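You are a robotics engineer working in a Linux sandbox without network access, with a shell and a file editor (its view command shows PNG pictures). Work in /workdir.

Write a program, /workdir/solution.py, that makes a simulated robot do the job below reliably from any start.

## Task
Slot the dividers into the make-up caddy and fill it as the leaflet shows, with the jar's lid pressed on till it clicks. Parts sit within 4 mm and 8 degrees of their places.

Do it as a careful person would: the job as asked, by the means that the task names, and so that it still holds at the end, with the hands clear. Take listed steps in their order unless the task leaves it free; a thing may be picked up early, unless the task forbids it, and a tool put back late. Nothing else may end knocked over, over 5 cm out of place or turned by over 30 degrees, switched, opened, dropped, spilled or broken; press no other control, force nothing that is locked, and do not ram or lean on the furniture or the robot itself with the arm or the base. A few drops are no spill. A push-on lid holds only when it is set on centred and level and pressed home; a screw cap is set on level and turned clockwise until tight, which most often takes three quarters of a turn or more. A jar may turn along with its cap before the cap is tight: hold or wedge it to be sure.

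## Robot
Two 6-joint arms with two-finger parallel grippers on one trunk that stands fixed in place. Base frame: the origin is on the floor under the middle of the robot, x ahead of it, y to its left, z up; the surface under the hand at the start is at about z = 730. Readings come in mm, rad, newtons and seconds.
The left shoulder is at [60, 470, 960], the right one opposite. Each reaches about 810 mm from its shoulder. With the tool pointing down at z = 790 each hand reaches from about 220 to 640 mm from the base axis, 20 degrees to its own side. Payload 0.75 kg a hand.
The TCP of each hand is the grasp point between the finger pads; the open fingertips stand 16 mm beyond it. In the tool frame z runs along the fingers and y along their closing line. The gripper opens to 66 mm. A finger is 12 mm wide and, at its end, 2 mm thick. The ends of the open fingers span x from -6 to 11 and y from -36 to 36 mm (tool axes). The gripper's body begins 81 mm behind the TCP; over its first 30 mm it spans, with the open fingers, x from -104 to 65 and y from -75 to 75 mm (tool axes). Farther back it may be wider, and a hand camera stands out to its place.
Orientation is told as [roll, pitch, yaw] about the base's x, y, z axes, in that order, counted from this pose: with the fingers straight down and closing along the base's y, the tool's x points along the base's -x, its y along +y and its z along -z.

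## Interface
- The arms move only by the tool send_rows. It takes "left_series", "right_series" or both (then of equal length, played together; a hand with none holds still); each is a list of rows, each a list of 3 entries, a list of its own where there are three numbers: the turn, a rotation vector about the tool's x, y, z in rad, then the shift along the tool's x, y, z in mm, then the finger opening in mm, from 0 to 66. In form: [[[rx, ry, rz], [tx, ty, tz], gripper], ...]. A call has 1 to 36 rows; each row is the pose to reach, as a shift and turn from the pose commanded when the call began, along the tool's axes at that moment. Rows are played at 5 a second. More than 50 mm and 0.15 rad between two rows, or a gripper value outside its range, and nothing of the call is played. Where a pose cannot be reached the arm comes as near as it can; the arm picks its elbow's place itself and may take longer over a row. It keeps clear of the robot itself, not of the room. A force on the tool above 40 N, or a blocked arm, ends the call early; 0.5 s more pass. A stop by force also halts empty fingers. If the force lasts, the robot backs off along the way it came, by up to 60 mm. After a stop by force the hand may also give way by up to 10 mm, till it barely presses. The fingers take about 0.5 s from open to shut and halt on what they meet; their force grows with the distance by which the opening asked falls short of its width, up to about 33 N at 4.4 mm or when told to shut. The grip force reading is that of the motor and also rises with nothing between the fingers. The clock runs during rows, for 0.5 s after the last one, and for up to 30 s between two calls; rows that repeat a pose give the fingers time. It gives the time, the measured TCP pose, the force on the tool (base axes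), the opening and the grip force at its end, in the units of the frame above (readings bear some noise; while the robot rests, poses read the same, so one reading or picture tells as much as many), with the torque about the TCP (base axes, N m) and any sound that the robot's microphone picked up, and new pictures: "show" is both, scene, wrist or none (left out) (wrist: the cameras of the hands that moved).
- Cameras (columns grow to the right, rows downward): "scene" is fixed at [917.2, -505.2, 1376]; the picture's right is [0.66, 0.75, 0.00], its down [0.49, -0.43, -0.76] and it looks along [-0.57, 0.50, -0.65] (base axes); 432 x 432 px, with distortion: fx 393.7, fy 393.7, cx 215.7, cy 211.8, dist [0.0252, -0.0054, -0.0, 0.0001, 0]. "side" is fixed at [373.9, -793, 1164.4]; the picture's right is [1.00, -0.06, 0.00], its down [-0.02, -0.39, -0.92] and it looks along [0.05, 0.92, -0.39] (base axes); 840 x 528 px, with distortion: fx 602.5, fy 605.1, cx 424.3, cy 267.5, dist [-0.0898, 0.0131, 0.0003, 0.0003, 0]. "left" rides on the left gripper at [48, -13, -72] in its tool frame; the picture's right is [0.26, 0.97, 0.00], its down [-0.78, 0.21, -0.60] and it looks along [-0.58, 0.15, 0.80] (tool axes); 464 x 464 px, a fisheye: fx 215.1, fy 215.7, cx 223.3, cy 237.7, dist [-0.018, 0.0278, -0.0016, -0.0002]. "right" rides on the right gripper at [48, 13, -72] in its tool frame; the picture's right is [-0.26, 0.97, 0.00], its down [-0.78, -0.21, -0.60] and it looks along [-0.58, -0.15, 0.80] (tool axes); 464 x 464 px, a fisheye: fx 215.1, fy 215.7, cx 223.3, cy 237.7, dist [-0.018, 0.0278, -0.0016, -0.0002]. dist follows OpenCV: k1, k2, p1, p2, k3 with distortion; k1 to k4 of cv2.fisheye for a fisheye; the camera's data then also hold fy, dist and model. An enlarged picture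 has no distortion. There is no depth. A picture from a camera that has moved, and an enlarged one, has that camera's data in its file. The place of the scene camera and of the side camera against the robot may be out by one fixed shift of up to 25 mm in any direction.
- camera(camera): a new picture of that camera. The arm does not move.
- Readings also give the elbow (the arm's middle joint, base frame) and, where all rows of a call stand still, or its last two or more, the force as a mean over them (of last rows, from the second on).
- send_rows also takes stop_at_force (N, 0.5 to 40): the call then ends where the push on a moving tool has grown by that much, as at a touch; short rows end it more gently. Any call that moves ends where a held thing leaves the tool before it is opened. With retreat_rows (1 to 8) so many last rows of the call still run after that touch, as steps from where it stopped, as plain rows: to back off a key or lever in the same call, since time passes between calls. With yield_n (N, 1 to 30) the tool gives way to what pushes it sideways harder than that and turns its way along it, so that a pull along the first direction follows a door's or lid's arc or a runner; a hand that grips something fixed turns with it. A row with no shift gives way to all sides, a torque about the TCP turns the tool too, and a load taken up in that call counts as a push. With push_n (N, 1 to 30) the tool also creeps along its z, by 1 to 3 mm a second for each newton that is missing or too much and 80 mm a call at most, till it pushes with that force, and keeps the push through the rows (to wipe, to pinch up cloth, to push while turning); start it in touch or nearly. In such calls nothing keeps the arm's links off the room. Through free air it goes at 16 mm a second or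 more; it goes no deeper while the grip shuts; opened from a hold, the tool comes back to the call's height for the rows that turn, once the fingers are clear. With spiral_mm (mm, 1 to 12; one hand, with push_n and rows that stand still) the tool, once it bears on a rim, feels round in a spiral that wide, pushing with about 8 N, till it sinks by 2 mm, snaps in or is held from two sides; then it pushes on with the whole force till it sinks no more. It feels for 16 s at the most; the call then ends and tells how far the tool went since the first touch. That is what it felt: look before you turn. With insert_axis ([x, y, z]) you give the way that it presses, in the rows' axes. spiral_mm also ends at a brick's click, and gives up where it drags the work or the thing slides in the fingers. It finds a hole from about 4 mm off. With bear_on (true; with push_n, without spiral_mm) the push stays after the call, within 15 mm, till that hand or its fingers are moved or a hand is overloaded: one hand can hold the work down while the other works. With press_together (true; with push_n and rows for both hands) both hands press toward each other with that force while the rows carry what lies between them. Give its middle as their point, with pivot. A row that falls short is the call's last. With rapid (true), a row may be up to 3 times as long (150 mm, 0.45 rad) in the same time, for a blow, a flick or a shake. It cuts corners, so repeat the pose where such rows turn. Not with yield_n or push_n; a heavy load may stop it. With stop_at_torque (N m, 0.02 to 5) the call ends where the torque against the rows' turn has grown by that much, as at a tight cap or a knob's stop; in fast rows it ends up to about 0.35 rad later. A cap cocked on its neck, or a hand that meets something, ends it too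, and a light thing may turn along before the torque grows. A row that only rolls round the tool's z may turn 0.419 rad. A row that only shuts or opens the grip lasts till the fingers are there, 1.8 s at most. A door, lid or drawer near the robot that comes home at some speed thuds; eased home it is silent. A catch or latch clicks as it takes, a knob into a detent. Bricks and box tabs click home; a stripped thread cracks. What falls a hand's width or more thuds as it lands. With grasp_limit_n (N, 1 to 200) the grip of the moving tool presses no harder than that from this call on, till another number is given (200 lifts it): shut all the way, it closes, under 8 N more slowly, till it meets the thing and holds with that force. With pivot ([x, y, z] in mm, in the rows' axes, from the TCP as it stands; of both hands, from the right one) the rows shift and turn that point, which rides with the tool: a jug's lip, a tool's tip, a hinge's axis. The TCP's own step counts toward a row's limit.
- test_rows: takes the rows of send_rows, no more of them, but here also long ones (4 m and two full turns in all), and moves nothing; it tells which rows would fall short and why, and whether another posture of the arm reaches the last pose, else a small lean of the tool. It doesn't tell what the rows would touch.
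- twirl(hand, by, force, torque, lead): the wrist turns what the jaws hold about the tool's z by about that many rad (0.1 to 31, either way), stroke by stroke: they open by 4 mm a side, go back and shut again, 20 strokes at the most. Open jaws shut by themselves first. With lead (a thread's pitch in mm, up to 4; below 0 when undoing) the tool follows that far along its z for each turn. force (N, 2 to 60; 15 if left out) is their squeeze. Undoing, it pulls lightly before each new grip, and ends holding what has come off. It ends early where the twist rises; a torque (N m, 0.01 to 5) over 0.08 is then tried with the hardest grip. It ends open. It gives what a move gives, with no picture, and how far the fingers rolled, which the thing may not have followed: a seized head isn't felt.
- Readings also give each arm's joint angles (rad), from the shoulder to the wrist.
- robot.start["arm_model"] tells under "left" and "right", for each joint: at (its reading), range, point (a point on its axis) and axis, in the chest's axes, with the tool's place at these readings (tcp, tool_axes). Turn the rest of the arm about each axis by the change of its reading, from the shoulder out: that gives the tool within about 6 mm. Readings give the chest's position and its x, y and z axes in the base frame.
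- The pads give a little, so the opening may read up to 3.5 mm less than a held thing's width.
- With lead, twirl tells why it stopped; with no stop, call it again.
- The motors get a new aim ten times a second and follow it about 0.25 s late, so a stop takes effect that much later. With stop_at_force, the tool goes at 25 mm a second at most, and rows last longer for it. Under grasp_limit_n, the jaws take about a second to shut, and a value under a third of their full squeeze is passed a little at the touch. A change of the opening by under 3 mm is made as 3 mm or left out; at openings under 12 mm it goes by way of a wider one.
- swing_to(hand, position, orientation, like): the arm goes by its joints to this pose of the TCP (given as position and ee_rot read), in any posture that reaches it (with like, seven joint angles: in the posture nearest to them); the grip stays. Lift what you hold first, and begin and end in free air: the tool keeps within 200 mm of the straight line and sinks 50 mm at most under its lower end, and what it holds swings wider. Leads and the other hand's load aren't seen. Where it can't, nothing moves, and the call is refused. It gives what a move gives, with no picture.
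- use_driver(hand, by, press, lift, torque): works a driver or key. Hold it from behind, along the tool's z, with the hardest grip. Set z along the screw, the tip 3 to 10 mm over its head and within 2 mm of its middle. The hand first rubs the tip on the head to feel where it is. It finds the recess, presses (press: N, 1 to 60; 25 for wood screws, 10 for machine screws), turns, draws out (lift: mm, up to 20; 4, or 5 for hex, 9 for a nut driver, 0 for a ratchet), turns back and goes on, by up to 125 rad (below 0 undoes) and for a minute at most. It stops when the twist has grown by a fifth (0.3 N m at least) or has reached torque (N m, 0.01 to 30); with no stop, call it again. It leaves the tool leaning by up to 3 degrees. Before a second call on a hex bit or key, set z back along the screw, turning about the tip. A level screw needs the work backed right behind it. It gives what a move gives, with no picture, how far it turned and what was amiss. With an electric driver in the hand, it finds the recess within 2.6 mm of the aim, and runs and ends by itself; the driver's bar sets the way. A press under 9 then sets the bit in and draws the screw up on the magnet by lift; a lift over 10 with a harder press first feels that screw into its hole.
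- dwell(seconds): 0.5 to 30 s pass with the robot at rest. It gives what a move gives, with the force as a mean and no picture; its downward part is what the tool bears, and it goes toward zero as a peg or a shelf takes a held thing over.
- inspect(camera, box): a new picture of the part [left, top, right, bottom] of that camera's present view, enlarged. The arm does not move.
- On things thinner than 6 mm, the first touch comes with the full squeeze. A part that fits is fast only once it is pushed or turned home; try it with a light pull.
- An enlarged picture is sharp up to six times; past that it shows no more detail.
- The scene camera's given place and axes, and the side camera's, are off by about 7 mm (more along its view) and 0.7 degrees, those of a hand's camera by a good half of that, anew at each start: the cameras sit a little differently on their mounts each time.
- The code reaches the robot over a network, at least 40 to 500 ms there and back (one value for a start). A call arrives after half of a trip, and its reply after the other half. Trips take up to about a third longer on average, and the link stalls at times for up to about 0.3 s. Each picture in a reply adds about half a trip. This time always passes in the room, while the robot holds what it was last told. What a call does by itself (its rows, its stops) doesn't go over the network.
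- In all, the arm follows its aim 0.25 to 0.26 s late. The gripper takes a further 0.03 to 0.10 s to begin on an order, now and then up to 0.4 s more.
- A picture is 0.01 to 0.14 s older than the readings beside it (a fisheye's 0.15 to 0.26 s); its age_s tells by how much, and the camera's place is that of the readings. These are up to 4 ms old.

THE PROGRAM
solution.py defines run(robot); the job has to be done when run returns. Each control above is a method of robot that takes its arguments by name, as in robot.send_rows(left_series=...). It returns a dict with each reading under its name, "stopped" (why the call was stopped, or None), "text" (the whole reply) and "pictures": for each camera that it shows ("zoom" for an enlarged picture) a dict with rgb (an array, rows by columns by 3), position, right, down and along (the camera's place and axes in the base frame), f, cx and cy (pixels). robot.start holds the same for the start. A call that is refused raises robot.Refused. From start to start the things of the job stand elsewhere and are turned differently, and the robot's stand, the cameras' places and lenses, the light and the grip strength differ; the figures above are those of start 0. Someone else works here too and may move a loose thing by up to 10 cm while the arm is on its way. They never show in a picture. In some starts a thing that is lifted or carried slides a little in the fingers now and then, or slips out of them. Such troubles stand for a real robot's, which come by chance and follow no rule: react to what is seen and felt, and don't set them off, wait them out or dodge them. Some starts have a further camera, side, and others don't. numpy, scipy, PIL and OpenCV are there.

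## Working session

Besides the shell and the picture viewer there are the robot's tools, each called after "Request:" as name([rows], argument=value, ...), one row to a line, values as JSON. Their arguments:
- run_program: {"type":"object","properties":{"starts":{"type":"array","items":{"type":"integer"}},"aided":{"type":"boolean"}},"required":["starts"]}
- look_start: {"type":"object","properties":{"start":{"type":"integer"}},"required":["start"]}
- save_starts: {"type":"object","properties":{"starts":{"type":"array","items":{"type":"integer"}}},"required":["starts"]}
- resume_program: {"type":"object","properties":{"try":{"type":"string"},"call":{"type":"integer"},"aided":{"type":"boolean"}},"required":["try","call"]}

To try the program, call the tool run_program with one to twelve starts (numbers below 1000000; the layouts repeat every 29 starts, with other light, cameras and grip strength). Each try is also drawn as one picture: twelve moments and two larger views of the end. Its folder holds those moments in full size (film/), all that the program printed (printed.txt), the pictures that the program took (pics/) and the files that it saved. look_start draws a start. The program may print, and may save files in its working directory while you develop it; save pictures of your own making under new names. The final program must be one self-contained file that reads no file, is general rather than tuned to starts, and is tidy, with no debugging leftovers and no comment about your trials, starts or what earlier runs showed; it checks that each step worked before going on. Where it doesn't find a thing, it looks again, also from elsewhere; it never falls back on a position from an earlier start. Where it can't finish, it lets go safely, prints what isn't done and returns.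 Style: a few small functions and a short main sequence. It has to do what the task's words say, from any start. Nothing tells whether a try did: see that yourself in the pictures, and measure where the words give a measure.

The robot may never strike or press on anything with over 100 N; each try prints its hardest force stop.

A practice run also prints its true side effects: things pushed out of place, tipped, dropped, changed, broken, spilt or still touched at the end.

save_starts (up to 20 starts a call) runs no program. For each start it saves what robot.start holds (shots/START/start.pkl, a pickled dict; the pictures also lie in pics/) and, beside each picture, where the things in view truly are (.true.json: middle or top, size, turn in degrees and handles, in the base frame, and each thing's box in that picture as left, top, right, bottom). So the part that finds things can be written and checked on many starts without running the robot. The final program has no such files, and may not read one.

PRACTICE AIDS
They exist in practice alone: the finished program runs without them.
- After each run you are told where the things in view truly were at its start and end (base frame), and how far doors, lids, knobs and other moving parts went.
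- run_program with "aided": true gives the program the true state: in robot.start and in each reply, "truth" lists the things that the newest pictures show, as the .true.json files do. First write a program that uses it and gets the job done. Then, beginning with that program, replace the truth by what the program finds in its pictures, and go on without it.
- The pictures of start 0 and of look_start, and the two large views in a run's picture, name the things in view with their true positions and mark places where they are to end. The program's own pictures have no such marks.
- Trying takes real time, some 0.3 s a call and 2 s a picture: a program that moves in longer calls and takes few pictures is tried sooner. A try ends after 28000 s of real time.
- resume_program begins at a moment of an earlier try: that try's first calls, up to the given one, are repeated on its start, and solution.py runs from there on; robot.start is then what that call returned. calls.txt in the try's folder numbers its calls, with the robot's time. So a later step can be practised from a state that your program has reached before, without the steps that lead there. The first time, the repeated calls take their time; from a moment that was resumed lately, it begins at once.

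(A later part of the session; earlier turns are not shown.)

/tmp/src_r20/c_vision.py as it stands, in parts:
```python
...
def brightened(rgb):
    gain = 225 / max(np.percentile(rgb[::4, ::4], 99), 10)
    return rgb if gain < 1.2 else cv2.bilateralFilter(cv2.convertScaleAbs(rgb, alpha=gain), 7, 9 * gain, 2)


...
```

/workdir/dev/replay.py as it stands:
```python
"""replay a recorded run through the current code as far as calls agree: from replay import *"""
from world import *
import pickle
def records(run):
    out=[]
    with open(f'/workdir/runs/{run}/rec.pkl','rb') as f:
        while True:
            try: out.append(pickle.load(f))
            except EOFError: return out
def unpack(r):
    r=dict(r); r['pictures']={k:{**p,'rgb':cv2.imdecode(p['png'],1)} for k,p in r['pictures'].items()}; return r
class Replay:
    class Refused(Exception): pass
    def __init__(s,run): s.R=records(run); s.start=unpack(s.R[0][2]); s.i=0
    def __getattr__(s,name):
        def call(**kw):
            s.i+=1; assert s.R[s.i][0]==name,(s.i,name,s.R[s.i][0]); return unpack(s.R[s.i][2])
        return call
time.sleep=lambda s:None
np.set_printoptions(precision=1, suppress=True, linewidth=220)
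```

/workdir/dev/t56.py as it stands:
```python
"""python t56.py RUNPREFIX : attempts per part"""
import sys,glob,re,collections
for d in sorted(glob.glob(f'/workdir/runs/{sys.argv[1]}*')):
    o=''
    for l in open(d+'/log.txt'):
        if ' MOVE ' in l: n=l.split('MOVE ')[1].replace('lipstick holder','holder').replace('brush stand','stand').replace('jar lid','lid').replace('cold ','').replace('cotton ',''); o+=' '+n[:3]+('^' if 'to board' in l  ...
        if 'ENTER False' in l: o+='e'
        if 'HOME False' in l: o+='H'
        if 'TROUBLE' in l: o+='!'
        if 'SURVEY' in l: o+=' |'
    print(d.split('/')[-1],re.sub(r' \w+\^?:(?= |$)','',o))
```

Request:
run_program(starts=[181,174,175,180,182,185,191,196,195,177,192,178], aided=true)

```text
start 181: the program ran to its end; ended at 1446 s after 686 calls; force stops 0; side effects: none; picture: runs/020_start181/film.png
truly, at the start (base frame, mm): short divider middle [537.0, 226.0, 758.0], turned -9.0 degrees; short divider middle [529.0, 177.0, 758.0], turned -9.0 degrees; handle divider middle [545.0, 275.0, 788.0], turned -9.0 degrees; lipstick holder middle [402.0, 192.0, 766.0], turned -35.0 degrees; gold lipstick middle [568.0, 359.0, 740.0], turned 167.0 degrees; gold lipstick middle [488.0, 123.0, 775.0], turned -170.0 degrees; gold lipstick middle [330.0, -131.0, 775.0], turned -173.0 degrees; gold lipstick middle [629.0, -141.0, 775.0], turned -7.0 degrees; brush stand middle [681.0, 131.0, 768.0], turned 12.0 degrees; blusher brush middle [557.0, -378.0, 807.0], turned -99.0 degrees; cotton pad jar middle [509.0, -221.0, 769.0], turned 171.0 degrees; toner bottle middle [687.0, -249.0, 756.0], turned 77.0 degrees; cologne bottle middle [563.0, -308.0, 782.0], turned -99.0 degrees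; cold cream jar middle [328.0, -239.0, 769.0], turned -31.0 degrees; jar lid middle [461.0, -312.0, 753.0], turned -99.0 degrees; purple work board middle [495.0, -39.0, 752.0], turned -99.0 degrees
truly, at the end (base frame, mm): short divider middle [549.0, -6.0, 764.0], turned -9.0 degrees; short divider middle [537.0, -81.0, 764.0], turned 171.0 degrees; handle divider middle [544.0, -43.0, 794.0], turned -99.0 degrees; lipstick holder middle [520.0, 38.0, 772.0], turned 80.0 degrees; gold lipstick middle [509.0, 54.0, 807.0], turned 106.0 degrees; gold lipstick middle [533.0, 22.0, 807.0], turned -135.0 degrees; gold lipstick middle [504.0, 26.0, 807.0], turned -125.0 degrees; gold lipstick middle [537.0, 50.0, 807.0], turned -60.0 degrees; brush stand middle [589.0, 25.0, 774.0], turned -38.0 degrees; blusher brush middle [589.0, 25.0, 827.0], turned -151.0 degrees; cotton pad jar middle [567.0, -124.0, 775.0], turned -118.0 degrees; toner bottle middle [580.0, -49.0, 805.0], turned 28.0 degrees; cologne bottle middle [508.0, -39.0, 788.0], turned -53.0 degrees; cold cream jar middle [495.0, -114.0, 775.0], turned 36.0 degrees; jar lid middle [567.0, -124.0, 812.0], turned -28.0 degrees
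The caddy is complete.
calls 686 t 1446 cpu 185

start 174: the program ran to its end; ended at 1387 s after 706 calls; force stops 0; side effects: none; picture: runs/020_start174/film.png
truly, at the start (base frame, mm): short divider middle [482.0, 302.0, 758.0], turned -3.0 degrees; short divider middle [480.0, 252.0, 758.0], turned -3.0 degrees; handle divider middle [485.0, 352.0, 788.0], turned -3.0 degrees; lipstick holder middle [351.0, 246.0, 766.0], turned -2.0 degrees; gold lipstick middle [374.0, 184.0, 775.0], turned 72.0 degrees; gold lipstick middle [579.0, 187.0, 775.0], turned -180.0 degrees; gold lipstick middle [324.0, -125.0, 775.0], turned 179.0 degrees; gold lipstick middle [327.0, -23.0, 775.0], turned -175.0 degrees; brush stand middle [632.0, 291.0, 768.0], turned 116.0 degrees; blusher brush middle [569.0, -296.0, 807.0], turned -93.0 degrees; cotton pad jar middle [471.0, -146.0, 769.0], turned -93.0 degrees; toner bottle middle [571.0, -140.0, 799.0], turned -93.0 degrees; cologne bottle middle [486.0, -320.0, 782.0], turned 75.0 degrees; cold cream jar middle [386.0, -126.0, 769.0], turned 6.0 degrees; jar lid middle [466.0, -241.0, 753.0], turned -93.0 degrees; purple work board middle [469.0, 35.0, 752.0], turned -93.0 degrees
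truly, at the end (base frame, mm): short divider middle [520.0, 62.0, 764.0], turned -2.0 degrees; short divider middle [518.0, -14.0, 764.0], turned -2.0 degrees; handle divider middle [518.0, 24.0, 794.0], turned -92.0 degrees; lipstick holder middle [488.0, 101.0, 772.0], turned 88.0 degrees; gold lipstick middle [473.0, 116.0, 807.0], turned -7.0 degrees; gold lipstick middle [502.0, 115.0, 807.0], turned 154.0 degrees; gold lipstick middle [473.0, 87.0, 807.0], turned -106.0 degrees; gold lipstick middle [502.0, 86.0, 807.0], turned -155.0 degrees; brush stand middle [556.0, 101.0, 774.0], turned 71.0 degrees; blusher brush middle [556.0, 100.0, 827.0], turned -143.0 degrees; cotton pad jar middle [552.0, -53.0, 775.0], turned -132.0 degrees; toner bottle middle [555.0, 23.0, 805.0], turned -133.0 degrees; cologne bottle middle [485.0, 26.0, 788.0], turned 29.0 degrees; cold cream jar middle [482.0, -50.0, 775.0], turned 56.0 degrees; jar lid middle [552.0, -53.0, 812.0], turned -17.0 degrees
The caddy is complete.
calls 706 t 1387 cpu 228

start 175: the program ran to its end; ended at 1251 s after 632 calls; force stops 0; side effects: none; picture: runs/020_start175/film.png
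truly, at the start (base frame, mm): short divider middle [446.0, 310.0, 758.0], turned -11.0 degrees; short divider middle [436.0, 261.0, 758.0], turned -11.0 degrees; handle divider middle [456.0, 359.0, 788.0], turned -11.0 degrees; lipstick holder middle [296.0, 264.0, 766.0], turned 126.0 degrees; gold lipstick middle [443.0, 211.0, 775.0], turned -74.0 degrees; gold lipstick middle [359.0, 165.0, 775.0], turned -178.0 degrees; gold lipstick middle [254.0, 23.0, 775.0], turned 48.0 degrees; gold lipstick middle [302.0, -64.0, 775.0], turned -19.0 degrees; brush stand middle [554.0, 212.0, 768.0], turned -15.0 degrees; blusher brush middle [442.0, -294.0, 807.0], turned -101.0 degrees; cotton pad jar middle [253.0, -149.0, 769.0], turned -8.0 degrees; toner bottle middle [364.0, -120.0, 799.0], turned 134.0 degrees; cologne bottle middle [430.0, -355.0, 772.0], turned -5.0 degrees; cold cream jar middle [235.0, -67.0, 769.0], turned -31.0 degrees; jar lid middle [349.0, -224.0, 753.0], turned -101.0 degrees; caddy tray middle [437.0, 38.0, 756.0], turned -101.0 degrees
truly, at the end (base frame, mm): short divider middle [445.0, 73.0, 764.0], turned -11.0 degrees; short divider middle [430.0, -1.0, 764.0], turned -11.0 degrees; handle divider middle [437.0, 36.0, 794.0], turned -101.0 degrees; lipstick holder middle [416.0, 117.0, 772.0], turned 169.0 degrees; gold lipstick middle [399.0, 105.0, 807.0], turned -31.0 degrees; gold lipstick middle [433.0, 130.0, 807.0], turned 92.0 degrees; gold lipstick middle [428.0, 99.0, 807.0], turned 130.0 degrees; gold lipstick middle [404.0, 134.0, 807.0], turned -7.0 degrees; brush stand middle [487.0, 105.0, 774.0], turned -63.0 degrees; blusher brush middle [486.0, 104.0, 827.0], turned -147.0 degrees; cotton pad jar middle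 [459.0, -45.0, 775.0], turned -34.0 degrees; toner bottle middle [473.0, 29.0, 805.0], turned -172.0 degrees; cologne bottle middle [403.0, 45.0, 788.0], turned -70.0 degrees; cold cream jar middle [388.0, -31.0, 775.0], turned 6.0 degrees; jar lid middle [459.0, -45.0, 812.0], turned -169.0 degrees
The caddy is complete.
calls 632 t 1251 cpu 208

start 180: the program ran to its end; ended at 1275 s after 685 calls; force stops 0; side effects: none; picture: runs/020_start180/film.png
truly, at the start (base frame, mm): short divider middle [424.0, 342.0, 758.0], turned 4.0 degrees; short divider middle [427.0, 293.0, 758.0], turned 4.0 degrees; handle divider middle [420.0, 392.0, 788.0], turned 4.0 degrees; lipstick holder middle [299.0, 319.0, 766.0], turned 29.0 degrees; gold lipstick middle [318.0, 189.0, 775.0], turned -10.0 degrees; gold lipstick middle [447.0, 234.0, 775.0], turned 148.0 degrees; gold lipstick middle [308.0, -70.0, 775.0], turned -37.0 degrees; gold lipstick middle [385.0, -73.0, 775.0], turned 55.0 degrees; brush stand middle [557.0, 306.0, 768.0], turned 83.0 degrees; blusher brush middle [581.0, -241.0, 807.0], turned -86.0 degrees; cotton pad jar middle [466.0, -104.0, 769.0], turned -86.0 degrees; toner bottle middle [565.0, -151.0, 799.0], turned 82.0 degrees; cologne bottle middle [596.0, -327.0, 772.0], turned -75.0 degrees; cold cream jar middle [379.0, -153.0, 769.0], turned 131.0 degrees; jar lid middle [472.0, -198.0, 753.0], turned -86.0 degrees; caddy tray middle [488.0, 78.0, 756.0], turned -86.0 degrees
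truly, at the end (base frame, mm): short divider middle [486.0, 109.0, 764.0], turned 5.0 degrees; short divider middle [494.0, 34.0, 764.0], turned 5.0 degrees; handle divider middle [490.0, 71.0, 794.0], turned -85.0 degrees; lipstick holder middle [448.0, 143.0, 772.0], turned 99.0 degrees; gold lipstick middle [461.0, 159.0, 807.0], turned 39.0 degrees; gold lipstick middle [464.0, 132.0, 807.0], turned -154.0 degrees; gold lipstick middle [436.0, 128.0, 807.0], turned 47.0 degrees; gold lipstick middle [432.0, 156.0, 807.0], turned 82.0 degrees; brush stand middle [520.0, 151.0, 774.0], turned 34.0 degrees; blusher brush middle [520.0, 151.0, 827.0], turned 29.0 degrees; cotton pad jar middle [534.0, -2.0, 775.0], turned -126.0 degrees; toner bottle middle [527.0, 75.0, 805.0], turned 128.0 degrees; cologne bottle middle [454.0, 68.0, 788.0], turned -87.0 degrees; cold cream jar middle [462.0, -8.0, 775.0], turned 80.0 degrees; jar lid middle [534.0, -2.0, 812.0], turned -132.0 degrees
The caddy is complete.
calls 685 t 1275 cpu 200

start 182: the program ran to its end; ended at 1251 s after 594 calls; force stops 0; side effects: none; picture: runs/020_start182/film.png
truly, at the start (base frame, mm): short divider middle [417.0, 296.0, 758.0], turned 5.0 degrees; short divider middle [421.0, 247.0, 758.0], turned 5.0 degrees; handle divider middle [413.0, 346.0, 788.0], turned 5.0 degrees; lipstick holder middle [284.0, 248.0, 766.0], turned 79.0 degrees; gold lipstick middle [336.0, 374.0, 775.0], turned -69.0 degrees; gold lipstick middle [591.0, 77.0, 775.0], turned 161.0 degrees; gold lipstick middle [301.0, -151.0, 775.0], turned 39.0 degrees; gold lipstick middle [319.0, -30.0, 775.0], turned 124.0 degrees; brush stand middle [288.0, 148.0, 768.0],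 turned -14.0 degrees; blusher brush middle [582.0, -285.0, 807.0], turned -85.0 degrees; cotton pad jar middle [465.0, -149.0, 769.0], turned -85.0 degrees; toner bottle middle [564.0, -131.0, 799.0], turned -85.0 degrees; cologne bottle middle [571.0, -215.0, 782.0], turned -85.0 degrees; cold cream jar middle [382.0, -215.0, 769.0], turned 132.0 degrees; jar lid middle [473.0, -244.0, 753.0], turned -85.0 degrees; purple work board middle [440.0, 29.0, 752.0], turned -85.0 degrees
truly, at the end (base frame, mm): short divider middle [483.0, 66.0, 764.0], turned 6.0 degrees; short divider middle [490.0, -9.0, 764.0], turned 6.0 degrees; handle divider middle [487.0, 28.0, 794.0], turned -84.0 degrees; lipstick holder middle [444.0, 99.0, 772.0], turned 96.0 degrees; gold lipstick middle [429.0, 112.0, 807.0], turned 1.0 degrees; gold lipstick middle [432.0, 82.0, 807.0], turned -97.0 degrees; gold lipstick middle [457.0, 115.0, 807.0], turned 37.0 degrees; gold lipstick middle [461.0, 86.0, 807.0], turned -165.0 degrees; brush stand middle [514.0, 108.0, 774.0], turned 38.0 degrees; blusher brush middle [515.0, 109.0, 827.0], turned -123.0 degrees; cotton pad jar middle [531.0, -45.0, 775.0], turned -5.0 degrees; toner bottle middle [523.0, 32.0, 805.0], turned -44.0 degrees; cologne bottle middle [452.0, 24.0, 788.0], turned -108.0 degrees; cold cream jar middle [459.0, -51.0, 775.0], turned -158.0 degrees; jar lid middle [531.0, -45.0, 812.0], turned -127.0 degrees
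The caddy is complete.
calls 594 t 1251 cpu 184

start 185: the program ran to its end; ended at 1203 s after 580 calls; force stops 0; side effects: none; picture: runs/020_start185/film.png
truly, at the start (base frame, mm): short divider middle [392.0, 195.0, 758.0], turned -6.0 degrees; short divider middle [387.0, 146.0, 758.0], turned -6.0 degrees; handle divider middle [397.0, 245.0, 788.0], turned -6.0 degrees; lipstick holder middle [255.0, 167.0, 766.0], turned -63.0 degrees; gold lipstick middle [309.0, 39.0, 775.0], turned 8.0 degrees; gold lipstick middle [335.0, 118.0, 775.0], turned -3.0 degrees; gold lipstick middle [515.0, -92.0, 775.0], turned 61.0 degrees; gold lipstick middle [221.0, -158.0, 775.0], turned 111.0 degrees; brush stand middle [530.0, 116.0, 768.0], turned -40.0 degrees; blusher brush middle [447.0, -406.0, 807.0], turned -96.0 degrees; cotton pad jar middle [331.0, -235.0, 769.0], turned 99.0 degrees; toner bottle middle [457.0, -252.0, 799.0], turned -96.0 degrees; cologne bottle middle [339.0, -459.0, 776.0], turned 121.0 degrees; cold cream jar middle [232.0, -250.0, 769.0], turned -116.0 degrees; jar lid middle [347.0, -346.0, 753.0], turned -96.0 degrees; purple work board middle [365.0, -71.0, 752.0], turned -96.0 degrees
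truly, at the end (base frame, mm): short divider middle [416.0, -40.0, 764.0], turned -5.0 degrees; short divider middle [409.0, -115.0, 764.0], turned -5.0 degrees; handle divider middle [412.0, -78.0, 794.0], turned -95.0 degrees; lipstick holder middle [385.0, 0.0, 772.0], turned -95.0 degrees; gold lipstick middle [369.0, -12.0, 807.0], turned -40.0 degrees; gold lipstick middle [371.0, 15.0, 807.0], turned -62.0 degrees; gold lipstick middle [399.0, -16.0, 807.0], turned -33.0 degrees; gold lipstick middle [401.0, 13.0, 807.0], turned 38.0 degrees; brush stand middle [455.0, -7.0, 774.0], turned -69.0 degrees; blusher brush middle [455.0, -6.0, 827.0], turned -102.0 degrees; cotton pad jar middle [442.0, -155.0, 775.0], turned -10.0 degrees; toner bottle middle [449.0, -80.0, 805.0], turned -100.0 degrees; cologne bottle middle [378.0, -74.0, 788.0], turned 151.0 degrees; cold cream jar middle [370.0, -149.0, 775.0], turned -95.0 degrees; jar lid middle [442.0, -155.0, 812.0], turned -82.0 degrees
The caddy is complete.
calls 580 t 1203 cpu 191

start 191: the program ran to its end; ended at 1217 s after 617 calls; force stops 0; side effects: none; picture: runs/020_start191/film.png
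truly, at the start (base frame, mm): short divider middle [334.0, 218.0, 758.0], turned 0.0 degrees; short divider middle [334.0, 168.0, 758.0], turned 0.0 degrees; handle divider middle [335.0, 268.0, 788.0], turned 0.0 degrees; lipstick holder middle [248.0, 104.0, 766.0], turned 139.0 degrees; gold lipstick middle [481.0, 16.0, 775.0], turned -46.0 degrees; gold lipstick middle [328.0, 125.0, 775.0], turned -46.0 degrees; gold lipstick middle [238.0, -168.0, 775.0], turned -28.0 degrees; gold lipstick middle [207.0, -112.0, 775.0], turned -1.0 degrees; brush stand middle [465.0, 184.0, 768.0], turned -70.0 degrees; blusher brush middle [445.0, -376.0, 807.0], turned -90.0 degrees; cotton pad jar middle [341.0, -230.0, 769.0], turned -90.0 degrees; toner bottle middle [441.0, -221.0, 799.0], turned -90.0 degrees; cologne bottle middle [241.0, -362.0, 782.0], turned 36.0 degrees; cold cream jar middle [260.0, -246.0, 769.0], turned -75.0 degrees; jar lid middle [340.0, -325.0, 753.0], turned -90.0 degrees; caddy tray middle [377.0, -50.0, 756.0], turned -90.0 degrees
truly, at the end (base frame, mm): short divider middle [380.0, -10.0, 764.0], turned 0.0 degrees; short divider middle [380.0, -85.0, 764.0], turned -1.0 degrees; handle divider middle [380.0, -48.0, 794.0], turned -91.0 degrees; lipstick holder middle [347.0, 27.0, 772.0], turned -180.0 degrees; gold lipstick middle [361.0, 41.0, 807.0], turned -43.0 degrees; gold lipstick middle [332.0, 13.0, 807.0], turned 45.0 degrees; gold lipstick middle [333.0, 42.0, 807.0], turned 11.0 degrees; gold lipstick middle [361.0, 12.0, 807.0], turned -158.0 degrees; brush stand middle [416.0, 30.0, 774.0], turned -82.0 degrees; blusher brush middle [416.0, 30.0, 827.0], turned -158.0 degrees; cotton pad jar middle [415.0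, -125.0, 775.0], turned -176.0 degrees; toner bottle middle [417.0, -48.0, 805.0], turned -78.0 degrees; cologne bottle middle [344.0, -47.0, 788.0], turned -98.0 degrees; cold cream jar middle [343.0, -123.0, 775.0], turned -75.0 degrees; jar lid middle [415.0, -125.0, 812.0], turned -112.0 degrees
Setback: the cold cream jar is not where it was
The caddy is complete.
calls 617 t 1216 cpu 216

start 196: the program ran to its end; ended at 1076 s after 594 calls; force stops 0; side effects: none; picture: runs/020_start196/film.png
truly, at the start (base frame, mm): short divider middle [462.0, 264.0, 758.0], turned -4.0 degrees; short divider middle [459.0, 215.0, 758.0], turned -4.0 degrees; handle divider middle [465.0, 314.0, 788.0], turned -4.0 degrees; lipstick holder middle [340.0, 219.0, 766.0], turned 100.0 degrees; gold lipstick middle [387.0, 122.0, 775.0], turned -125.0 degrees; gold lipstick middle [433.0, 158.0, 775.0], turned -13.0 degrees; gold lipstick middle [293.0, -123.0, 775.0], turned -44.0 degrees; gold lipstick middle [304.0, -55.0, 775.0], turned -57.0 degrees; brush stand middle [595.0, 211.0, 768.0], turned -7.0 degrees; blusher brush middle [539.0, -335.0, 807.0], turned -94.0 degrees; cotton pad jar middle [475.0, -178.0, 769.0], turned 175.0 degrees; toner bottle middle [544.0, -180.0, 799.0], turned -94.0 degrees; cologne bottle middle [311.0, -301.0, 782.0], turned 35.0 degrees; cold cream jar middle [337.0, -197.0, 769.0], turned -94.0 degrees; jar lid middle [437.0, -278.0, 753.0], turned -94.0 degrees; purple work board middle [445.0, -3.0, 752.0], turned -94.0 degrees
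truly, at the end (base frame, mm): short divider middle [494.0, 31.0, 764.0], turned -4.0 degrees; short divider middle [488.0, -44.0, 764.0], turned -4.0 degrees; handle divider middle [491.0, -7.0, 794.0], turned -94.0 degrees; lipstick holder middle [460.0, 71.0, 772.0], turned 178.0 degrees; gold lipstick middle [475.0, 86.0, 807.0], turned 169.0 degrees; gold lipstick middle [474.0, 57.0, 807.0], turned 54.0 degrees; gold lipstick middle [447.0, 86.0, 807.0], turned -13.0 degrees; gold lipstick middle [444.0, 58.0, 807.0], turned -11.0 degrees; brush stand middle [530.0, 67.0, 774.0], turned -68.0 degrees; blusher brush middle [530.0, 67.0, 827.0], turned -153.0 degrees; cotton pad jar middle [520.0, -85.0, 775.0], turned 141.0 degrees; toner bottle middle [527.0, -8.0, 805.0], turned -133.0 degrees; cologne bottle middle [455.0, -3.0, 788.0], turned -66.0 degrees; cold cream jar middle [450.0, -79.0, 775.0], turned -171.0 degrees; jar lid middle [520.0, -85.0, 812.0], turned -173.0 degrees
The caddy is complete.
calls 594 t 1076 cpu 190

start 195: the program ran to its end; ended at 1536 s after 736 calls; force stops 0; side effects: none; picture: runs/020_start195/film.png
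truly, at the start (base frame, mm): short divider middle [521.0, 156.0, 758.0], turned -8.0 degrees; short divider middle [514.0, 107.0, 758.0], turned -8.0 degrees; handle divider middle [529.0, 206.0, 788.0], turned -8.0 degrees; lipstick holder middle [364.0, 77.0, 766.0], turned 94.0 degrees; gold lipstick middle [661.0, -101.0, 765.0], turned 57.0 degrees; gold lipstick middle [512.0, 59.0, 775.0], turned -4.0 degrees; gold lipstick middle [320.0, -166.0, 775.0], turned -158.0 degrees; gold lipstick middle [339.0, -132.0, 775.0], turned 168.0 degrees; brush stand middle [660.0, 101.0, 768.0], turned -104.0 degrees; blusher brush middle [548.0, -447.0, 807.0], turned -98.0 degrees; cotton pad jar middle [441.0, -298.0, 769.0], turned 131.0 degrees; toner bottle middle [690.0, -302.0, 777.0], turned 90.0 degrees; cologne bottle middle [421.0, -457.0, 782.0], turned 98.0 degrees; cold cream jar middle [335.0, -282.0, 769.0], turned 133.0 degrees; jar lid middle [451.0, -382.0, 753.0], turned -98.0 degrees; purple work board middle [482.0, -109.0, 752.0], turned -98.0 degrees
truly, at the end (base frame, mm): short divider middle [535.0, -72.0, 764.0], turned 170.0 degrees; short divider middle [522.0, -147.0, 764.0], turned 170.0 degrees; handle divider middle [529.0, -109.0, 794.0], turned -100.0 degrees; lipstick holder middle [508.0, -28.0, 772.0], turned 79.0 degrees; gold lipstick middle [495.0, -12.0, 807.0], turned 72.0 degrees; gold lipstick middle [525.0, -16.0, 807.0], turned 4.0 degrees; gold lipstick middle [491.0, -40.0, 807.0], turned -125.0 degrees; gold lipstick middle [520.0, -45.0, 807.0], turned -151.0 degrees; brush stand middle [576.0, -40.0, 774.0], turned -126.0 degrees; blusher brush middle [576.0, -39.0, 827.0], turned -33.0 degrees; cotton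 pad jar middle [551.0, -190.0, 775.0], turned -78.0 degrees; toner bottle middle [564.0, -116.0, 805.0], turned -157.0 degrees; cologne bottle middle [492.0, -103.0, 788.0], turned -179.0 degrees; cold cream jar middle [480.0, -178.0, 775.0], turned -161.0 degrees; jar lid middle [551.0, -190.0, 812.0], turned -5.0 degrees
The caddy is complete.
calls 736 t 1536 cpu 220

start 177: the program ran to its end; ended at 1645 s after 796 calls; force stops 0; side effects: none; picture: runs/020_start177/film.png
truly, at the start (base frame, mm): short divider middle [338.0, 310.0, 758.0], turned 6.0 degrees; short divider middle [343.0, 261.0, 758.0], turned 6.0 degrees; handle divider middle [333.0, 360.0, 788.0], turned 6.0 degrees; lipstick holder middle [264.0, 192.0, 766.0], turned -165.0 degrees; gold lipstick middle [207.0, 286.0, 775.0], turned -129.0 degrees; gold lipstick middle [367.0, 198.0, 775.0], turned 100.0 degrees; gold lipstick middle [236.0, -126.0, 775.0], turned -87.0 degrees; gold lipstick middle [231.0, -185.0, 775.0], turned 68.0 degrees; brush stand middle [535.0, 86.0, 765.0], turned -3.0 degrees; blusher brush middle [513.0, -268.0, 807.0], turned -84.0 degrees; cotton pad jar middle [374.0, -137.0, 769.0], turned -1.0 degrees; toner bottle middle [639.0, -94.0, 756.0], turned -85.0 degrees; cologne bottle middle [395.0, -345.0, 776.0], turned 66.0 degrees; cold cream jar middle [253.0, 9.0, 769.0], turned -95.0 degrees; jar lid middle [403.0, -229.0, 753.0], turned -84.0 degrees; caddy tray middle [410.0, 48.0, 756.0], turned -84.0 degrees
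truly, at the end (base frame, mm): short divider middle [401.0, 85.0, 764.0], turned 1.0 degrees; short divider middle [403.0, 10.0, 764.0], turned -179.0 degrees; handle divider middle [402.0, 47.0, 794.0], turned -89.0 degrees; lipstick holder middle [365.0, 122.0, 772.0], turned -89.0 degrees; gold lipstick middle [381.0, 108.0, 807.0], turned 15.0 degrees; gold lipstick middle [380.0, 136.0, 807.0], turned 125.0 degrees; gold lipstick middle [351.0, 108.0, 807.0], turned 11.0 degrees; gold lipstick middle [351.0, 136.0, 807.0], turned 152.0 degrees; brush stand middle [436.0, 124.0, 774.0], turned -82.0 degrees; blusher brush middle [437.0, 124.0, 827.0], turned -22.0 degrees; cotton pad jar middle [439.0, -29.0, 775.0], turned 84.0 degrees; toner bottle middle [438.0, 48.0, 805.0], turned -100.0 degrees; cologne bottle middle [367.0, 48.0, 788.0], turned 174.0 degrees; cold cream jar middle [368.0, -29.0, 775.0], turned -152.0 degrees; jar lid middle [439.0, -29.0, 812.0], turned 3.0 degrees
Setback: the short divider does not go into its place
The caddy is complete.
calls 796 t 1645 cpu 335

start 192: the program ran to its end; ended at 2982 s after 994 calls; force stops 1, the hardest at 40 N; side effects: caddy long is still touched; picture: runs/020_start192/film.png
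truly, at the start (base frame, mm): short divider middle [338.0, 292.0, 758.0], turned 10.0 degrees; short divider middle [346.0, 243.0, 758.0], turned 10.0 degrees; handle divider middle [330.0, 342.0, 788.0], turned 10.0 degrees; lipstick holder middle [357.0, 404.0, 763.0], turned -85.0 degrees; gold lipstick middle [558.0, 211.0, 740.0], turned 99.0 degrees; gold lipstick middle [456.0, 323.0, 775.0], turned 67.0 degrees; gold lipstick middle [520.0, -179.0, 775.0], turned -77.0 degrees; gold lipstick middle [331.0, -188.0, 775.0], turned 133.0 degrees; brush stand middle [254.0, 76.0, 768.0], turned 88.0 degrees; blusher brush middle [550.0, -273.0, 807.0], turned -80.0 degrees; cotton pad jar middle [416.0, -166.0, 769.0], turned 44.0 degrees; toner bottle middle [632.0, -123.0, 756.0], turned 92.0 degrees; cologne bottle middle [312.0, -279.0, 782.0], turned -130.0 degrees; cold cream jar middle [284.0, -128.0, 769.0], turned -5.0 degrees; jar lid middle [438.0, -241.0, 753.0], turned -80.0 degrees; caddy tray middle [427.0, 36.0, 756.0], turned -80.0 degrees
truly, at the end (base frame, mm): short divider middle [338.0, 292.0, 758.0], turned 10.0 degrees; short divider middle [471.0, 87.0, 764.0], turned 30.0 degrees; handle divider middle [268.0, 305.0, 1026.0], turned -172.0 degrees; lipstick holder middle [357.0, 404.0, 762.0], turned -84.0 degrees; gold lipstick middle [558.0, 211.0, 740.0], turned 99.0 degrees; gold lipstick middle [456.0, 323.0, 775.0], turned 67.0 degrees; gold lipstick middle [520.0, -179.0, 775.0], turned -77.0 degrees; gold lipstick middle [350.0, -237.0, 750.0], turned -5.0 degrees; brush stand middle [254.0, 76.0, 768.0], turned 88.0 degrees; blusher brush middle [550.0, -273.0, 807.0], turned -80.0 degrees; cotton pad jar middle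 [483.0, -40.0, 767.0], turned 140.0 degrees; toner bottle middle [632.0, -123.0, 756.0], turned 92.0 degrees; cologne bottle middle [312.0, -279.0, 782.0], turned -131.0 degrees; cold cream jar middle [285.0, -129.0, 769.0], turned -5.0 degrees; jar lid middle [438.0, -242.0, 753.0], turned -80.0 degrees; caddy tray middle [452.0, 120.0, 756.0], turned -60.0 degrees
Setback: the short divider cannot be made out
Setback: the short divider cannot be made out
Setback: the short divider cannot be made out
Setback: the fingers shut to 0.0 mm on the short divider
Setback: no hand can get at the short divider
Setback: the fingers shut to 0.0 mm on the short divider
Setback: the fingers shut to 0.0 mm on the short divider
Setback: stopped in row 15 (right hand): the force on the tool passed its limit at 40 N (the readings are from after the stop); the commanded pose is now the measured one
Setback: no hand can get at the short divider
Setback: no hand can get at the short divider
Setback: no hand can get at the short divider
Setback: no hand can get at the short divider
Not done: short divider, short divider, handle divider, toner bottle, cotton pad jar, brush stand, jar lid, blusher brush, lipstick holder, cold cream jar, cologne bottle, gold lipstick, gold lipstick, gold lipstick, gold lipstick
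calls 994 t 2980 cpu 763

start 178: the program ran to its end; ended at 1251 s after 577 calls; force stops 0; side effects: none; picture: runs/020_start178/film.png
truly, at the start (base frame, mm): short divider middle [427.0, 435.0, 758.0], turned 3.0 degrees; short divider middle [430.0, 385.0, 758.0], turned 3.0 degrees; handle divider middle [424.0, 485.0, 788.0], turned 3.0 degrees; lipstick holder middle [597.0, 432.0, 764.0], turned 145.0 degrees; gold lipstick middle [282.0, 349.0, 775.0], turned 39.0 degrees; gold lipstick middle [277.0, 392.0, 775.0], turned -119.0 degrees; gold lipstick middle [396.0, 40.0, 775.0], turned 4.0 degrees; gold lipstick middle [312.0, 103.0, 775.0], turned -151.0 degrees; brush stand middle [538.0, 338.0, 768.0], turned -87.0 degrees; blusher brush middle [578.0, -150.0, 807.0], turned -87.0 degrees; cotton pad jar middle [492.0, -27.0, 769.0], turned 105.0 degrees; toner bottle middle [563.0, 4.0, 799.0], turned -87.0 degrees; cologne bottle middle [574.0, -246.0, 772.0], turned 178.0 degrees; cold cream jar middle [337.0, -60.0, 769.0], turned 128.0 degrees; jar lid middle [470.0, -107.0, 753.0], turned -87.0 degrees; purple work board middle [443.0, 167.0, 752.0], turned -87.0 degrees
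truly, at the end (base frame, mm): short divider middle [485.0, 207.0, 764.0], turned 4.0 degrees; short divider middle [490.0, 131.0, 764.0], turned 4.0 degrees; handle divider middle [488.0, 170.0, 794.0], turned -86.0 degrees; lipstick holder middle [448.0, 242.0, 772.0], turned -178.0 degrees; gold lipstick middle [432.0, 256.0, 807.0], turned 127.0 degrees; gold lipstick middle [462.0, 256.0, 807.0], turned -83.0 degrees; gold lipstick middle [435.0, 226.0, 807.0], turned 61.0 degrees; gold lipstick middle [463.0, 228.0, 807.0], turned -109.0 degrees; brush stand middle [517.0, 246.0, 774.0], turned -155.0 degrees; blusher brush middle [518.0, 247.0, 827.0], turned 12.0 degrees; cotton pad jar middle [529.0, 96.0, 775.0], turned 76.0 degrees; toner bottle middle [523.0, 172.0, 805.0], turned -32.0 degrees; cologne bottle middle [452.0, 167.0, 788.0], turned -101.0 degrees; cold cream jar middle [457.0, 91.0, 775.0], turned -132.0 degrees; jar lid middle [529.0, 96.0, 812.0], turned -5.0 degrees; purple work board middle [443.0, 167.0, 752.0], turned -86.0 degrees
The caddy is complete.
calls 577 t 1251 cpu 207
```

```bash
cd /workdir/dev; for s in 181 174 175 180 182 185 191 196 195 177 178; do python ev.py 020_start$s 2>&1 | head -1 | cut -c1-200; done; python t56.py 020 | cut -c1-200; grep -E "MOVE|TROUBLE|SURVEY|PLAN|ENTER|HOME|DONE" ../runs/020_start192/log.txt | cut -c1-130 | head -30
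```

```text
020_start181 tray moved 4 |  div0.5 div0.5 div1.4 bot2.0 jar1.0 lid1.0 sta1.1 bru1.1 jar1.2 bot0.6 hol1.4 lip1.5 lip2.3 lip1.6 lip1.5
020_start174 tray moved 9 |  div0.3 div0.3 div1.0 bot0.6 jar0.3 lid0.3 sta2.5 bru1.7 jar1.3 bot1.7 hol1.8 lip0.8 lip0.8 lip1.8 lip1.9
020_start175 tray moved 2 |  div0.8 div0.4 div0.0 bot1.2 jar1.7 lid1.7 sta1.3 bru0.4 jar0.9 bot2.4 hol0.8 lip1.1 lip1.3 lip1.4 lip1.2
020_start180 tray moved 6 |  div1.1 div0.7 div1.0 bot1.6 jar2.4 lid2.4 sta1.3 bru1.3 jar1.4 bot1.1 hol1.6 lip1.3 lip0.6 lip1.5 lip1.8
020_start182 tray moved 6 |  div0.2 div1.3 div0.0 bot0.8 jar1.4 lid1.4 sta0.8 bru1.8 jar0.7 bot0.4 hol0.9 lip1.4 lip2.3 lip0.9 lip1.6
020_start185 tray moved 3 |  div0.7 div0.9 div0.0 bot2.0 jar2.2 lid2.2 sta1.9 bru1.2 jar1.6 bot1.6 hol1.9 lip1.5 lip1.8 lip2.8 lip2.3
020_start191 tray moved 4 |  div1.0 div0.0 div1.0 bot1.8 jar2.1 lid2.1 sta1.1 bru1.1 jar1.5 bot0.5 hol3.2 lip3.2 lip2.5 lip3.4 lip3.2
020_start196 tray moved 1 |  div0.4 div1.0 div0.0 bot1.6 jar1.1 lid1.1 sta1.8 bru1.8 jar1.4 bot1.6 hol0.9 lip1.9 lip1.2 lip0.9 lip1.4
020_start195 tray moved 5 |  div0.7 div0.7 div1.4 bot1.1 jar1.6 lid1.6 sta1.3 bru2.3 jar0.7 bot1.3 hol2.0 lip0.6 lip2.3 lip1.7 lip2.2
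020_start177 tray moved 8 |  div0.3 div1.0 div0.0 bot0.6 jar0.7 lid0.7 sta0.4 bru0.9 jar0.6 bot1.7 hol0.4 lip1.1 lip1.3 lip0.4 lip0.8
020_start178 tray moved 1 |  div0.7 div0.4 div1.4 bot0.8 jar1.3 lid1.3 sta1.3 bru0.9 jar0.3 bot0.6 hol1.7 lip1.2 lip2.9 lip2.3 lip1.5
020_start174  | han:eeee sta:e blu:H |
020_start175  | sho:e |
020_start177  | sho:eeeeee! | sho:e han:eee |
020_start178  | |
020_start180  | sho:e sho:ee han:eeee |
020_start181  | sho:e sho:ee han:eee |
020_start182  | han:ee |
020_start185  | sho:e |
020_start191  | sho:ee sho:e cre:! | |
020_start192  | sho:! | sho:eee! | sho:eee! | sho:! | sho:! | sho:! | sho:! | sho:! | sho:! | sho:! | sho:! | sho:! | sho^:!
020_start195  | |
020_start196  | sho:e |
[19 42s c58] SURVEY lost [] short[-218    0    0] short[-268    0    0] handl[-318    0    0] blush[325 117   0] toner[183 162  16
[19 42s c83] PLAN short short handl toner pad stand lid blush holde cream colog gold gold gold gold  short:3.5 short:2.8 handl:1.9
[19 42s c83] MOVE short divider to tray
[42 115s c93]  ENTER True
[46 121s c96]  HOME True
[50 128s c96] TROUBLE the short divider cannot be made out
[89 226s c121] SURVEY lost [] short[-318   44    0] short[-268    0    0] handl[-319    0    0] blush[326 117   0] toner[184 163  
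[89 226s c145] PLAN short short handl toner pad stand lid blush holde cream colog gold gold gold gold  short:18.1 holde^:1.9 short
[89 226s c145] MOVE short divider to tray
[129 372s c169]  ENTER False
[141 400s c176]  ENTER False
[151 422s c183]  ENTER False
[155 431s c187] TROUBLE the short divider cannot be made out
[212 585s c229] SURVEY lost ['handle divider'] short[41 48  6] short[-268    0    0] handl[-318    0    0] blush[326 117   0] tone
[212 585s c229] MOVE short divider to tray
[228 629s c236]  ENTER False
[239 650s c241]  ENTER False
[250 672s c246]  ENTER False
[264 704s c251] TROUBLE the short divider cannot be made out
[321 877s c294] SURVEY lost ['handle divider'] short[ 19 180  74]t34 short[-268   -1    0] handl[-318    0    0] blush[326 117   0
[321 877s c294] MOVE short divider to tray
[345 954s c306] TROUBLE the fingers shut to 0.0 mm on the short divider
[405 1124s c364] SURVEY lost ['handle divider'] short[-84 153  25]t32 short[-268    0    0] handl[-318    0    0] blush[326 117   
[405 1124s c364] MOVE short divider to tray
[408 1146s c365] TROUBLE no hand can get at the short divider
[466 1295s c411] SURVEY lost ['handle divider'] short[-46  -1 -15]t12 short[-268    0    0] handl[-318    0    0] blush[325 117   
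[466 1295s c411] MOVE short divider to tray
[482 1359s c418] TROUBLE the fingers shut to 0.0 mm on the short divider
[542 1540s c467] SURVEY lost ['handle divider'] short[165 -73  55]t39 short[-269    0    0] handl[-318    0    0] blush[326 118   
[542 1540s c467] MOVE short divider to tray
```

```bash
cd /workdir/dev; awk -F'[[ ]' '$2<=89' ../runs/020_start192/log.txt | grep -v -E '^\S+ \S+ \S+    [lr] ' | cut -c1-200 | head -70; rm -f ../view/a.png; python - <<'E'
from st import *
R=records('020_start192'); ims=[]
for i in (0,0,29,30,49,50):
    while not R[i][2].get('pictures'): i+=1
    P=unpack(R[i][2])['pictures']; k=['left','right'][len(ims)] if i==0 else list(P)[0]; im=P[k]['rgb']; print(i,k,im.mean().round(),np.percentile(im,99))
    ims.append(np.vstack([cv2.resize(x,(330,330)) for x in (im,brightened(im))]))
cv2.imwrite('/workdir/view/a.png',np.hstack(ims)[...,::-1])
E
```

```text
[19 42s c4]   look l 0.85/575 [ 1.5 17.7  4.3][-3.  -0.9 -0.3] 
[19 42s c4]   look r 0.83/437 [-3.2  2.   1.5][ 1.   0.8 -3. ] short 0.69/38[-1.2  0.3  0. ] short 0.26/18
[19 42s c4]   look l 0.84/495 [-4.3  5.4  0.6][-0.3 -0.2  0. ] short 0.87/59[ 1.3 -0.4 -0. ] handl 0.54/126
[19 42s c4]   look l 0.81/521 [ 5.8 -1.   1.3][ 0.1  0.  -0. ] handl 0.47/115
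[19 42s c4]   look l 0.84/574 [ 1.  -0.5 -1.5][-0.2  0.2  0. ] socke 0.58/18
[19 42s c4]   look l 0.88/593 [-2.8  0.2  0.5][-0.1 -0.1  0. ] 
[19 42s c5]   look r 0.81/256 [-1.  -2.7 -0.5][ 0.2 -0.4  0.1] 
[19 42s c5]   look r 0.82/176 [ 3.2 -2.5 -1.3][ 0.3 -0.   0. ] 
[19 42s c5]   look r 0.75/478 [-2.5  2.9  1.1][-0.1 -0.1 -0.1] 
[19 42s c5]   look r 0.94/428 [ 2.  -1.1  0.9][-0.3  0.1 -0.1] 
[19 42s c5]   look l 0.85/575 [ 0.6 -0.7 -0.9][ 0.3  0.1 -0. ] 
[19 42s c5]   look r 0.83/436 [ 0.3  1.1 -0.5][-0.1 -0.1  0. ] short 0.69/38[-1.3  0.3  0. ] short 0.26/18
[19 42s c5]   look l 0.84/493 [-0.8  0.7  0.3][-0.1 -0.   0. ] short 0.87/60[ 1.5 -0.4 -0. ] handl 0.54/126
[19 42s c5]   look l 0.81/522 [ 0.5 -0.3  0.8][-0.  -0.1  0. ] handl 0.46/116
[19 42s c5]   look l 0.84/575 [ 0.4  0.8 -0.3][ 0.   0.1 -0.1] socke 0.58/18
[19 42s c5]   look l 0.87/593 [ 0.6 -0.   0.3][-0.1 -0.1  0. ] 
[19 42s c6]   look r 0.80/256 [-0.7 -2.1 -0.2][ 0.2 -0.2 -0. ] blush 0.71/41[-1.3 -0.  -0. ]
[19 42s c6]   look r 0.82/176 [ 2.4 -1.8 -1.1][ 0.1 -0.   0.1] 
[19 42s c6]   look r 0.74/473 [-1.2  0.8 -0.2][ 0.   0.1 -0.1] 
[19 42s c6]   look r 0.94/430 [ 1.2 -0.8  0.6][-0.1 -0.1 -0. ] blush 0.91/21[-1.   1.6  0. ]
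[19 42s c7]   check handl [-318.5    0.1   -0. ] 0.64/617
[19 42s c58] SURVEY lost [] short[-218    0    0] short[-268    0    0] handl[-318    0    0] blush[325 117   0] toner[183 162  16]t90 stand[ -69 -119    0] lid[275  10   0] holde[-368   37   -2]t15 p
[19 42s c83] PLAN short short handl toner pad stand lid blush holde cream colog gold gold gold gold  short:3.5 short:2.8 handl:1.9 toner:6.3 pad:3.5 stand:2.3 lid:2.0 blush:3.6 holde:3.6 cream:1.8 col
[19 42s c83] MOVE short divider to tray
[19 42s c83]  grasp short divider cost 3.5 left Grip(x=-16, z=22, width=5, opening=20) lean 30
[21 76s c84]   look l 0.78/532 [ 0.5  1.1 -0.8][ 0.2 -0.2  0.1] holde 0.51/54
[24 81s c84]   look l 0.77/406 [-0.2 -0.1 -0.4][ 0.  -0.1 -0. ] 
[26 85s c84]  next goal cost 1.7 [38.9 45.   6. ]
[29 95s c84]   look r 0.86/642 [-0.   3.4 -0.9][-0.1  0.3  0.9] pad 0.60/116 cream 0.96/50[-0.2 -1.2 -0. ]
[30 95s c85]   look l 0.88/569 [-0.   0.3 -0.6][-0.   0.2  0. ] gold 0.85/71[1.5 0.6 0. ]
[31 95s c85]   look r zoom 0.85/274 [0.2 0.6 0. ][-0.1  0.   0. ] gold 0.98/41[ 1.2  0.7 -0.3]
[31 95s c87]   exam 0.73/76 0.58/143 [-0.3 -0.1  0.4][-0.1  0.8  0.2] part at [34.9 46.7 47.5] tilt [1.2 0.3] yaw 90.5
[34 104s c87]   look l 0.88/526 [0.2 0.4 0.9][-0.  -0.1  0. ] 
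[35 104s c87]   look r zoom 0.77/342 [0.  0.3 0.2][-0.1 -0.   0. ] 
[35 104s c88]   exam 0.68/76 0.65/170 [0.1 0.5 0.9][ 0.   0.3 -0. ] part at [38.1 45.1 37. ] tilt [0.2 0. ] yaw 89.6
[38 110s c88]   look l 0.88/467 [-0.4  0.   0.2][-0.  -0.1 -0.1] 
[39 110s c89]   look r zoom 0.81/396 [-0.   0.2  0. ][-0.  0.  0.] gold 0.77/56[ 1.3 -0.5 -0. ]
[39 110s c91]   exam 0.64/68 0.64/158 [-0.2 -0.  -0. ][ 0.2 -0.  -0.3] part at [38.6 45.2 26.6] tilt [ 0.  -0.2] yaw 89.7
[41 115s c91]   look l 0.88/447 [-0.6  0.   0.1][-0.  0. -0.] 
[42 115s c91]   look r zoom 0.84/406 [-0.1  0.1  0. ][-0.  0.  0.] 
[42 115s c93]   exam 0.62/63 0.60/145 [-0.8  0.4 -0.4][ 0.1  0.1 -0. ] part at [39.1 46.2 17.1] tilt [-0.4 -0.1] yaw 90.0
[42 115s c93]  ENTER True
[45 121s c94]   look l 0.89/395 [-0.3 -0.1  0.1][-0.1  0.  -0. ] 
[46 121s c94]   look r zoom 0.87/416 [-0.1 -0.   0. ][ 0. -0.  0.] 
[46 121s c96]   exam 0.35/54 0.47/86 [-0.8  0.3 -0.8][-0.1 -0.1 -0.2] part at [39.8 47.3  5.4] tilt [-0.4 -0.2] yaw 90.0
[46 121s c96]  HOME True
[49 128s c96]   look l 0.78/678 [0.5 0.  0.2][ 0. -0.  0.] short 0.51/123[-4.2 -0.3 -0. ]
[50 128s c96]   look r zoom 0.74/538 [-0.1  0.1  0.1][-0. -0.  0.] short 0.48/125[ 4.8  0.3 -0. ]
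[50 128s c96] TROUBLE the short divider cannot be made out
[71 178s c97]   look l 0.92/691 [ 0.8 -0.7  0. ][0.  0.3 0. ] cream 0.95/42[1.1 0.6 0. ]
[71 178s c97]   look l 0.91/523 [ 0.4 -0.6 -0.4][ 0.1  0.  -0. ] 
[71 178s c98]   look l 0.87/881 [-0.3  0.5  0.2][ 0.  -0.1  0.1] short 0.75/67[ 2.5 -0.5  0. ]
[71 178s c98]   look l 0.90/1008 [-0.3 -0.6 -0.4][ 0.  -0.1 -0.1] toner 0.96/24[ 0.6 -1.1 -0.1] colog 0.89/61[ 1.6 -0.3  0. ] gold 0.75/43[1.2 0.1 0. ]
[71 178s c99]   look r 0.82/685 [ 0.1  0.6 -1.1][ 0.  -0.1  0.2] toner 0.97/39[-0.7 -1.  -0.2] pad 0.48/78 cream 0.92/70[-1.4  0.3  0. ] colog 0.85/45[-1.   1.1  0. ]
[71 178s c99]   look r 0.80/482 [ 0.6 -0.9 -0.4][0.1 0.1 0. ] short 0.56/31 blush 0.58/25 pad 0.49/83 gold 0.73/21[ 0.7 -1.4 -0.2]
[71 178s c99]   look r 0.77/816 [-1.3 -0.3  0.5][ 0.1 -0.  -0.1] short 0.21/74
[71 178s c99]   look r 0.85/992 [0.3 0.4 0.5][-0.2  0.  -0.1] short 0.16/62 cream 0.78/35[ 0.3  1.2 -0. ] gold 0.72/28[-1.1 -1.  -0. ]
[71 178s c99]   check short [41.6 46.1  5.4] 0.50/330
[71 178s c100]   check short [41.6 46.1  5.4] 0.50/330
[71 178s c108]   check short [41.6 46.1  5.4] 0.50/330
[89 226s c108]   look l 0.88/718 [0.1 0.1 0.2][ 0.   0.1 -0. ] handl 0.57/119 cream 0.97/34[ 0.5 -1.2  0. ]
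[89 226s c109]   look l 0.90/509 [ 0.5 -0.3  0.2][ 0.  -0.   0.1] 
[89 226s c109]   look l 0.86/862 [ 0.2  0.3 -0.3][ 0. -0. -0.] gold 0.81/42[1.3 0.4 0. ]
[89 226s c109]   look l 0.91/968 [-0.1 -0.3 -0.1][-0.  0.  0.] gold 0.66/43[ 1.2 -0.3  0. ]
[89 226s c110]   look r 0.83/651 [ 0.1  0.3 -0.8][ 0.1 -0.1  0.1] blush 0.70/43[-1.3 -0.8 -0. ] pad 0.54/75 cream 0.95/72[-1.7  0.2  0. ] gold 0.90/39[-1.2  0.2  0. ]
[89 226s c110]   look r 0.80/465 [ 0.7 -0.7 -0. ][0.1 0.1 0. ] pad 0.48/85 gold 0.88/51[-0.9  0.9  0. ]
[89 226s c110]   look r 0.79/730 [-0.7 -0.5  0.7][ 0. -0.  0.] 
[89 226s c110]   look r 0.91/925 [-0.1  0.4  0. ][-0.1 -0.1 -0.1] blush 0.85/33[0.4 1.4 0. ] cream 0.94/32[-0.2  1.4 -0. ]
[89 226s c112]   check short [41.6 46.1  5.4] 0.47/532
[89 226s c121] SURVEY lost [] short[-318   44    0] short[-268    0    0] handl[-319    0    0] blush[326 117   0] toner[184 163  15]t90 stand[ -70 -119    0] lid[276  10   0] holde[-369   37   -2]t15
0 left 95.0 248.0
0 right 108.0 255.0
29 right 101.0 255.0
30 left 104.0 255.0
49 left 90.0 254.0
50 zoom 134.0 236.0
```

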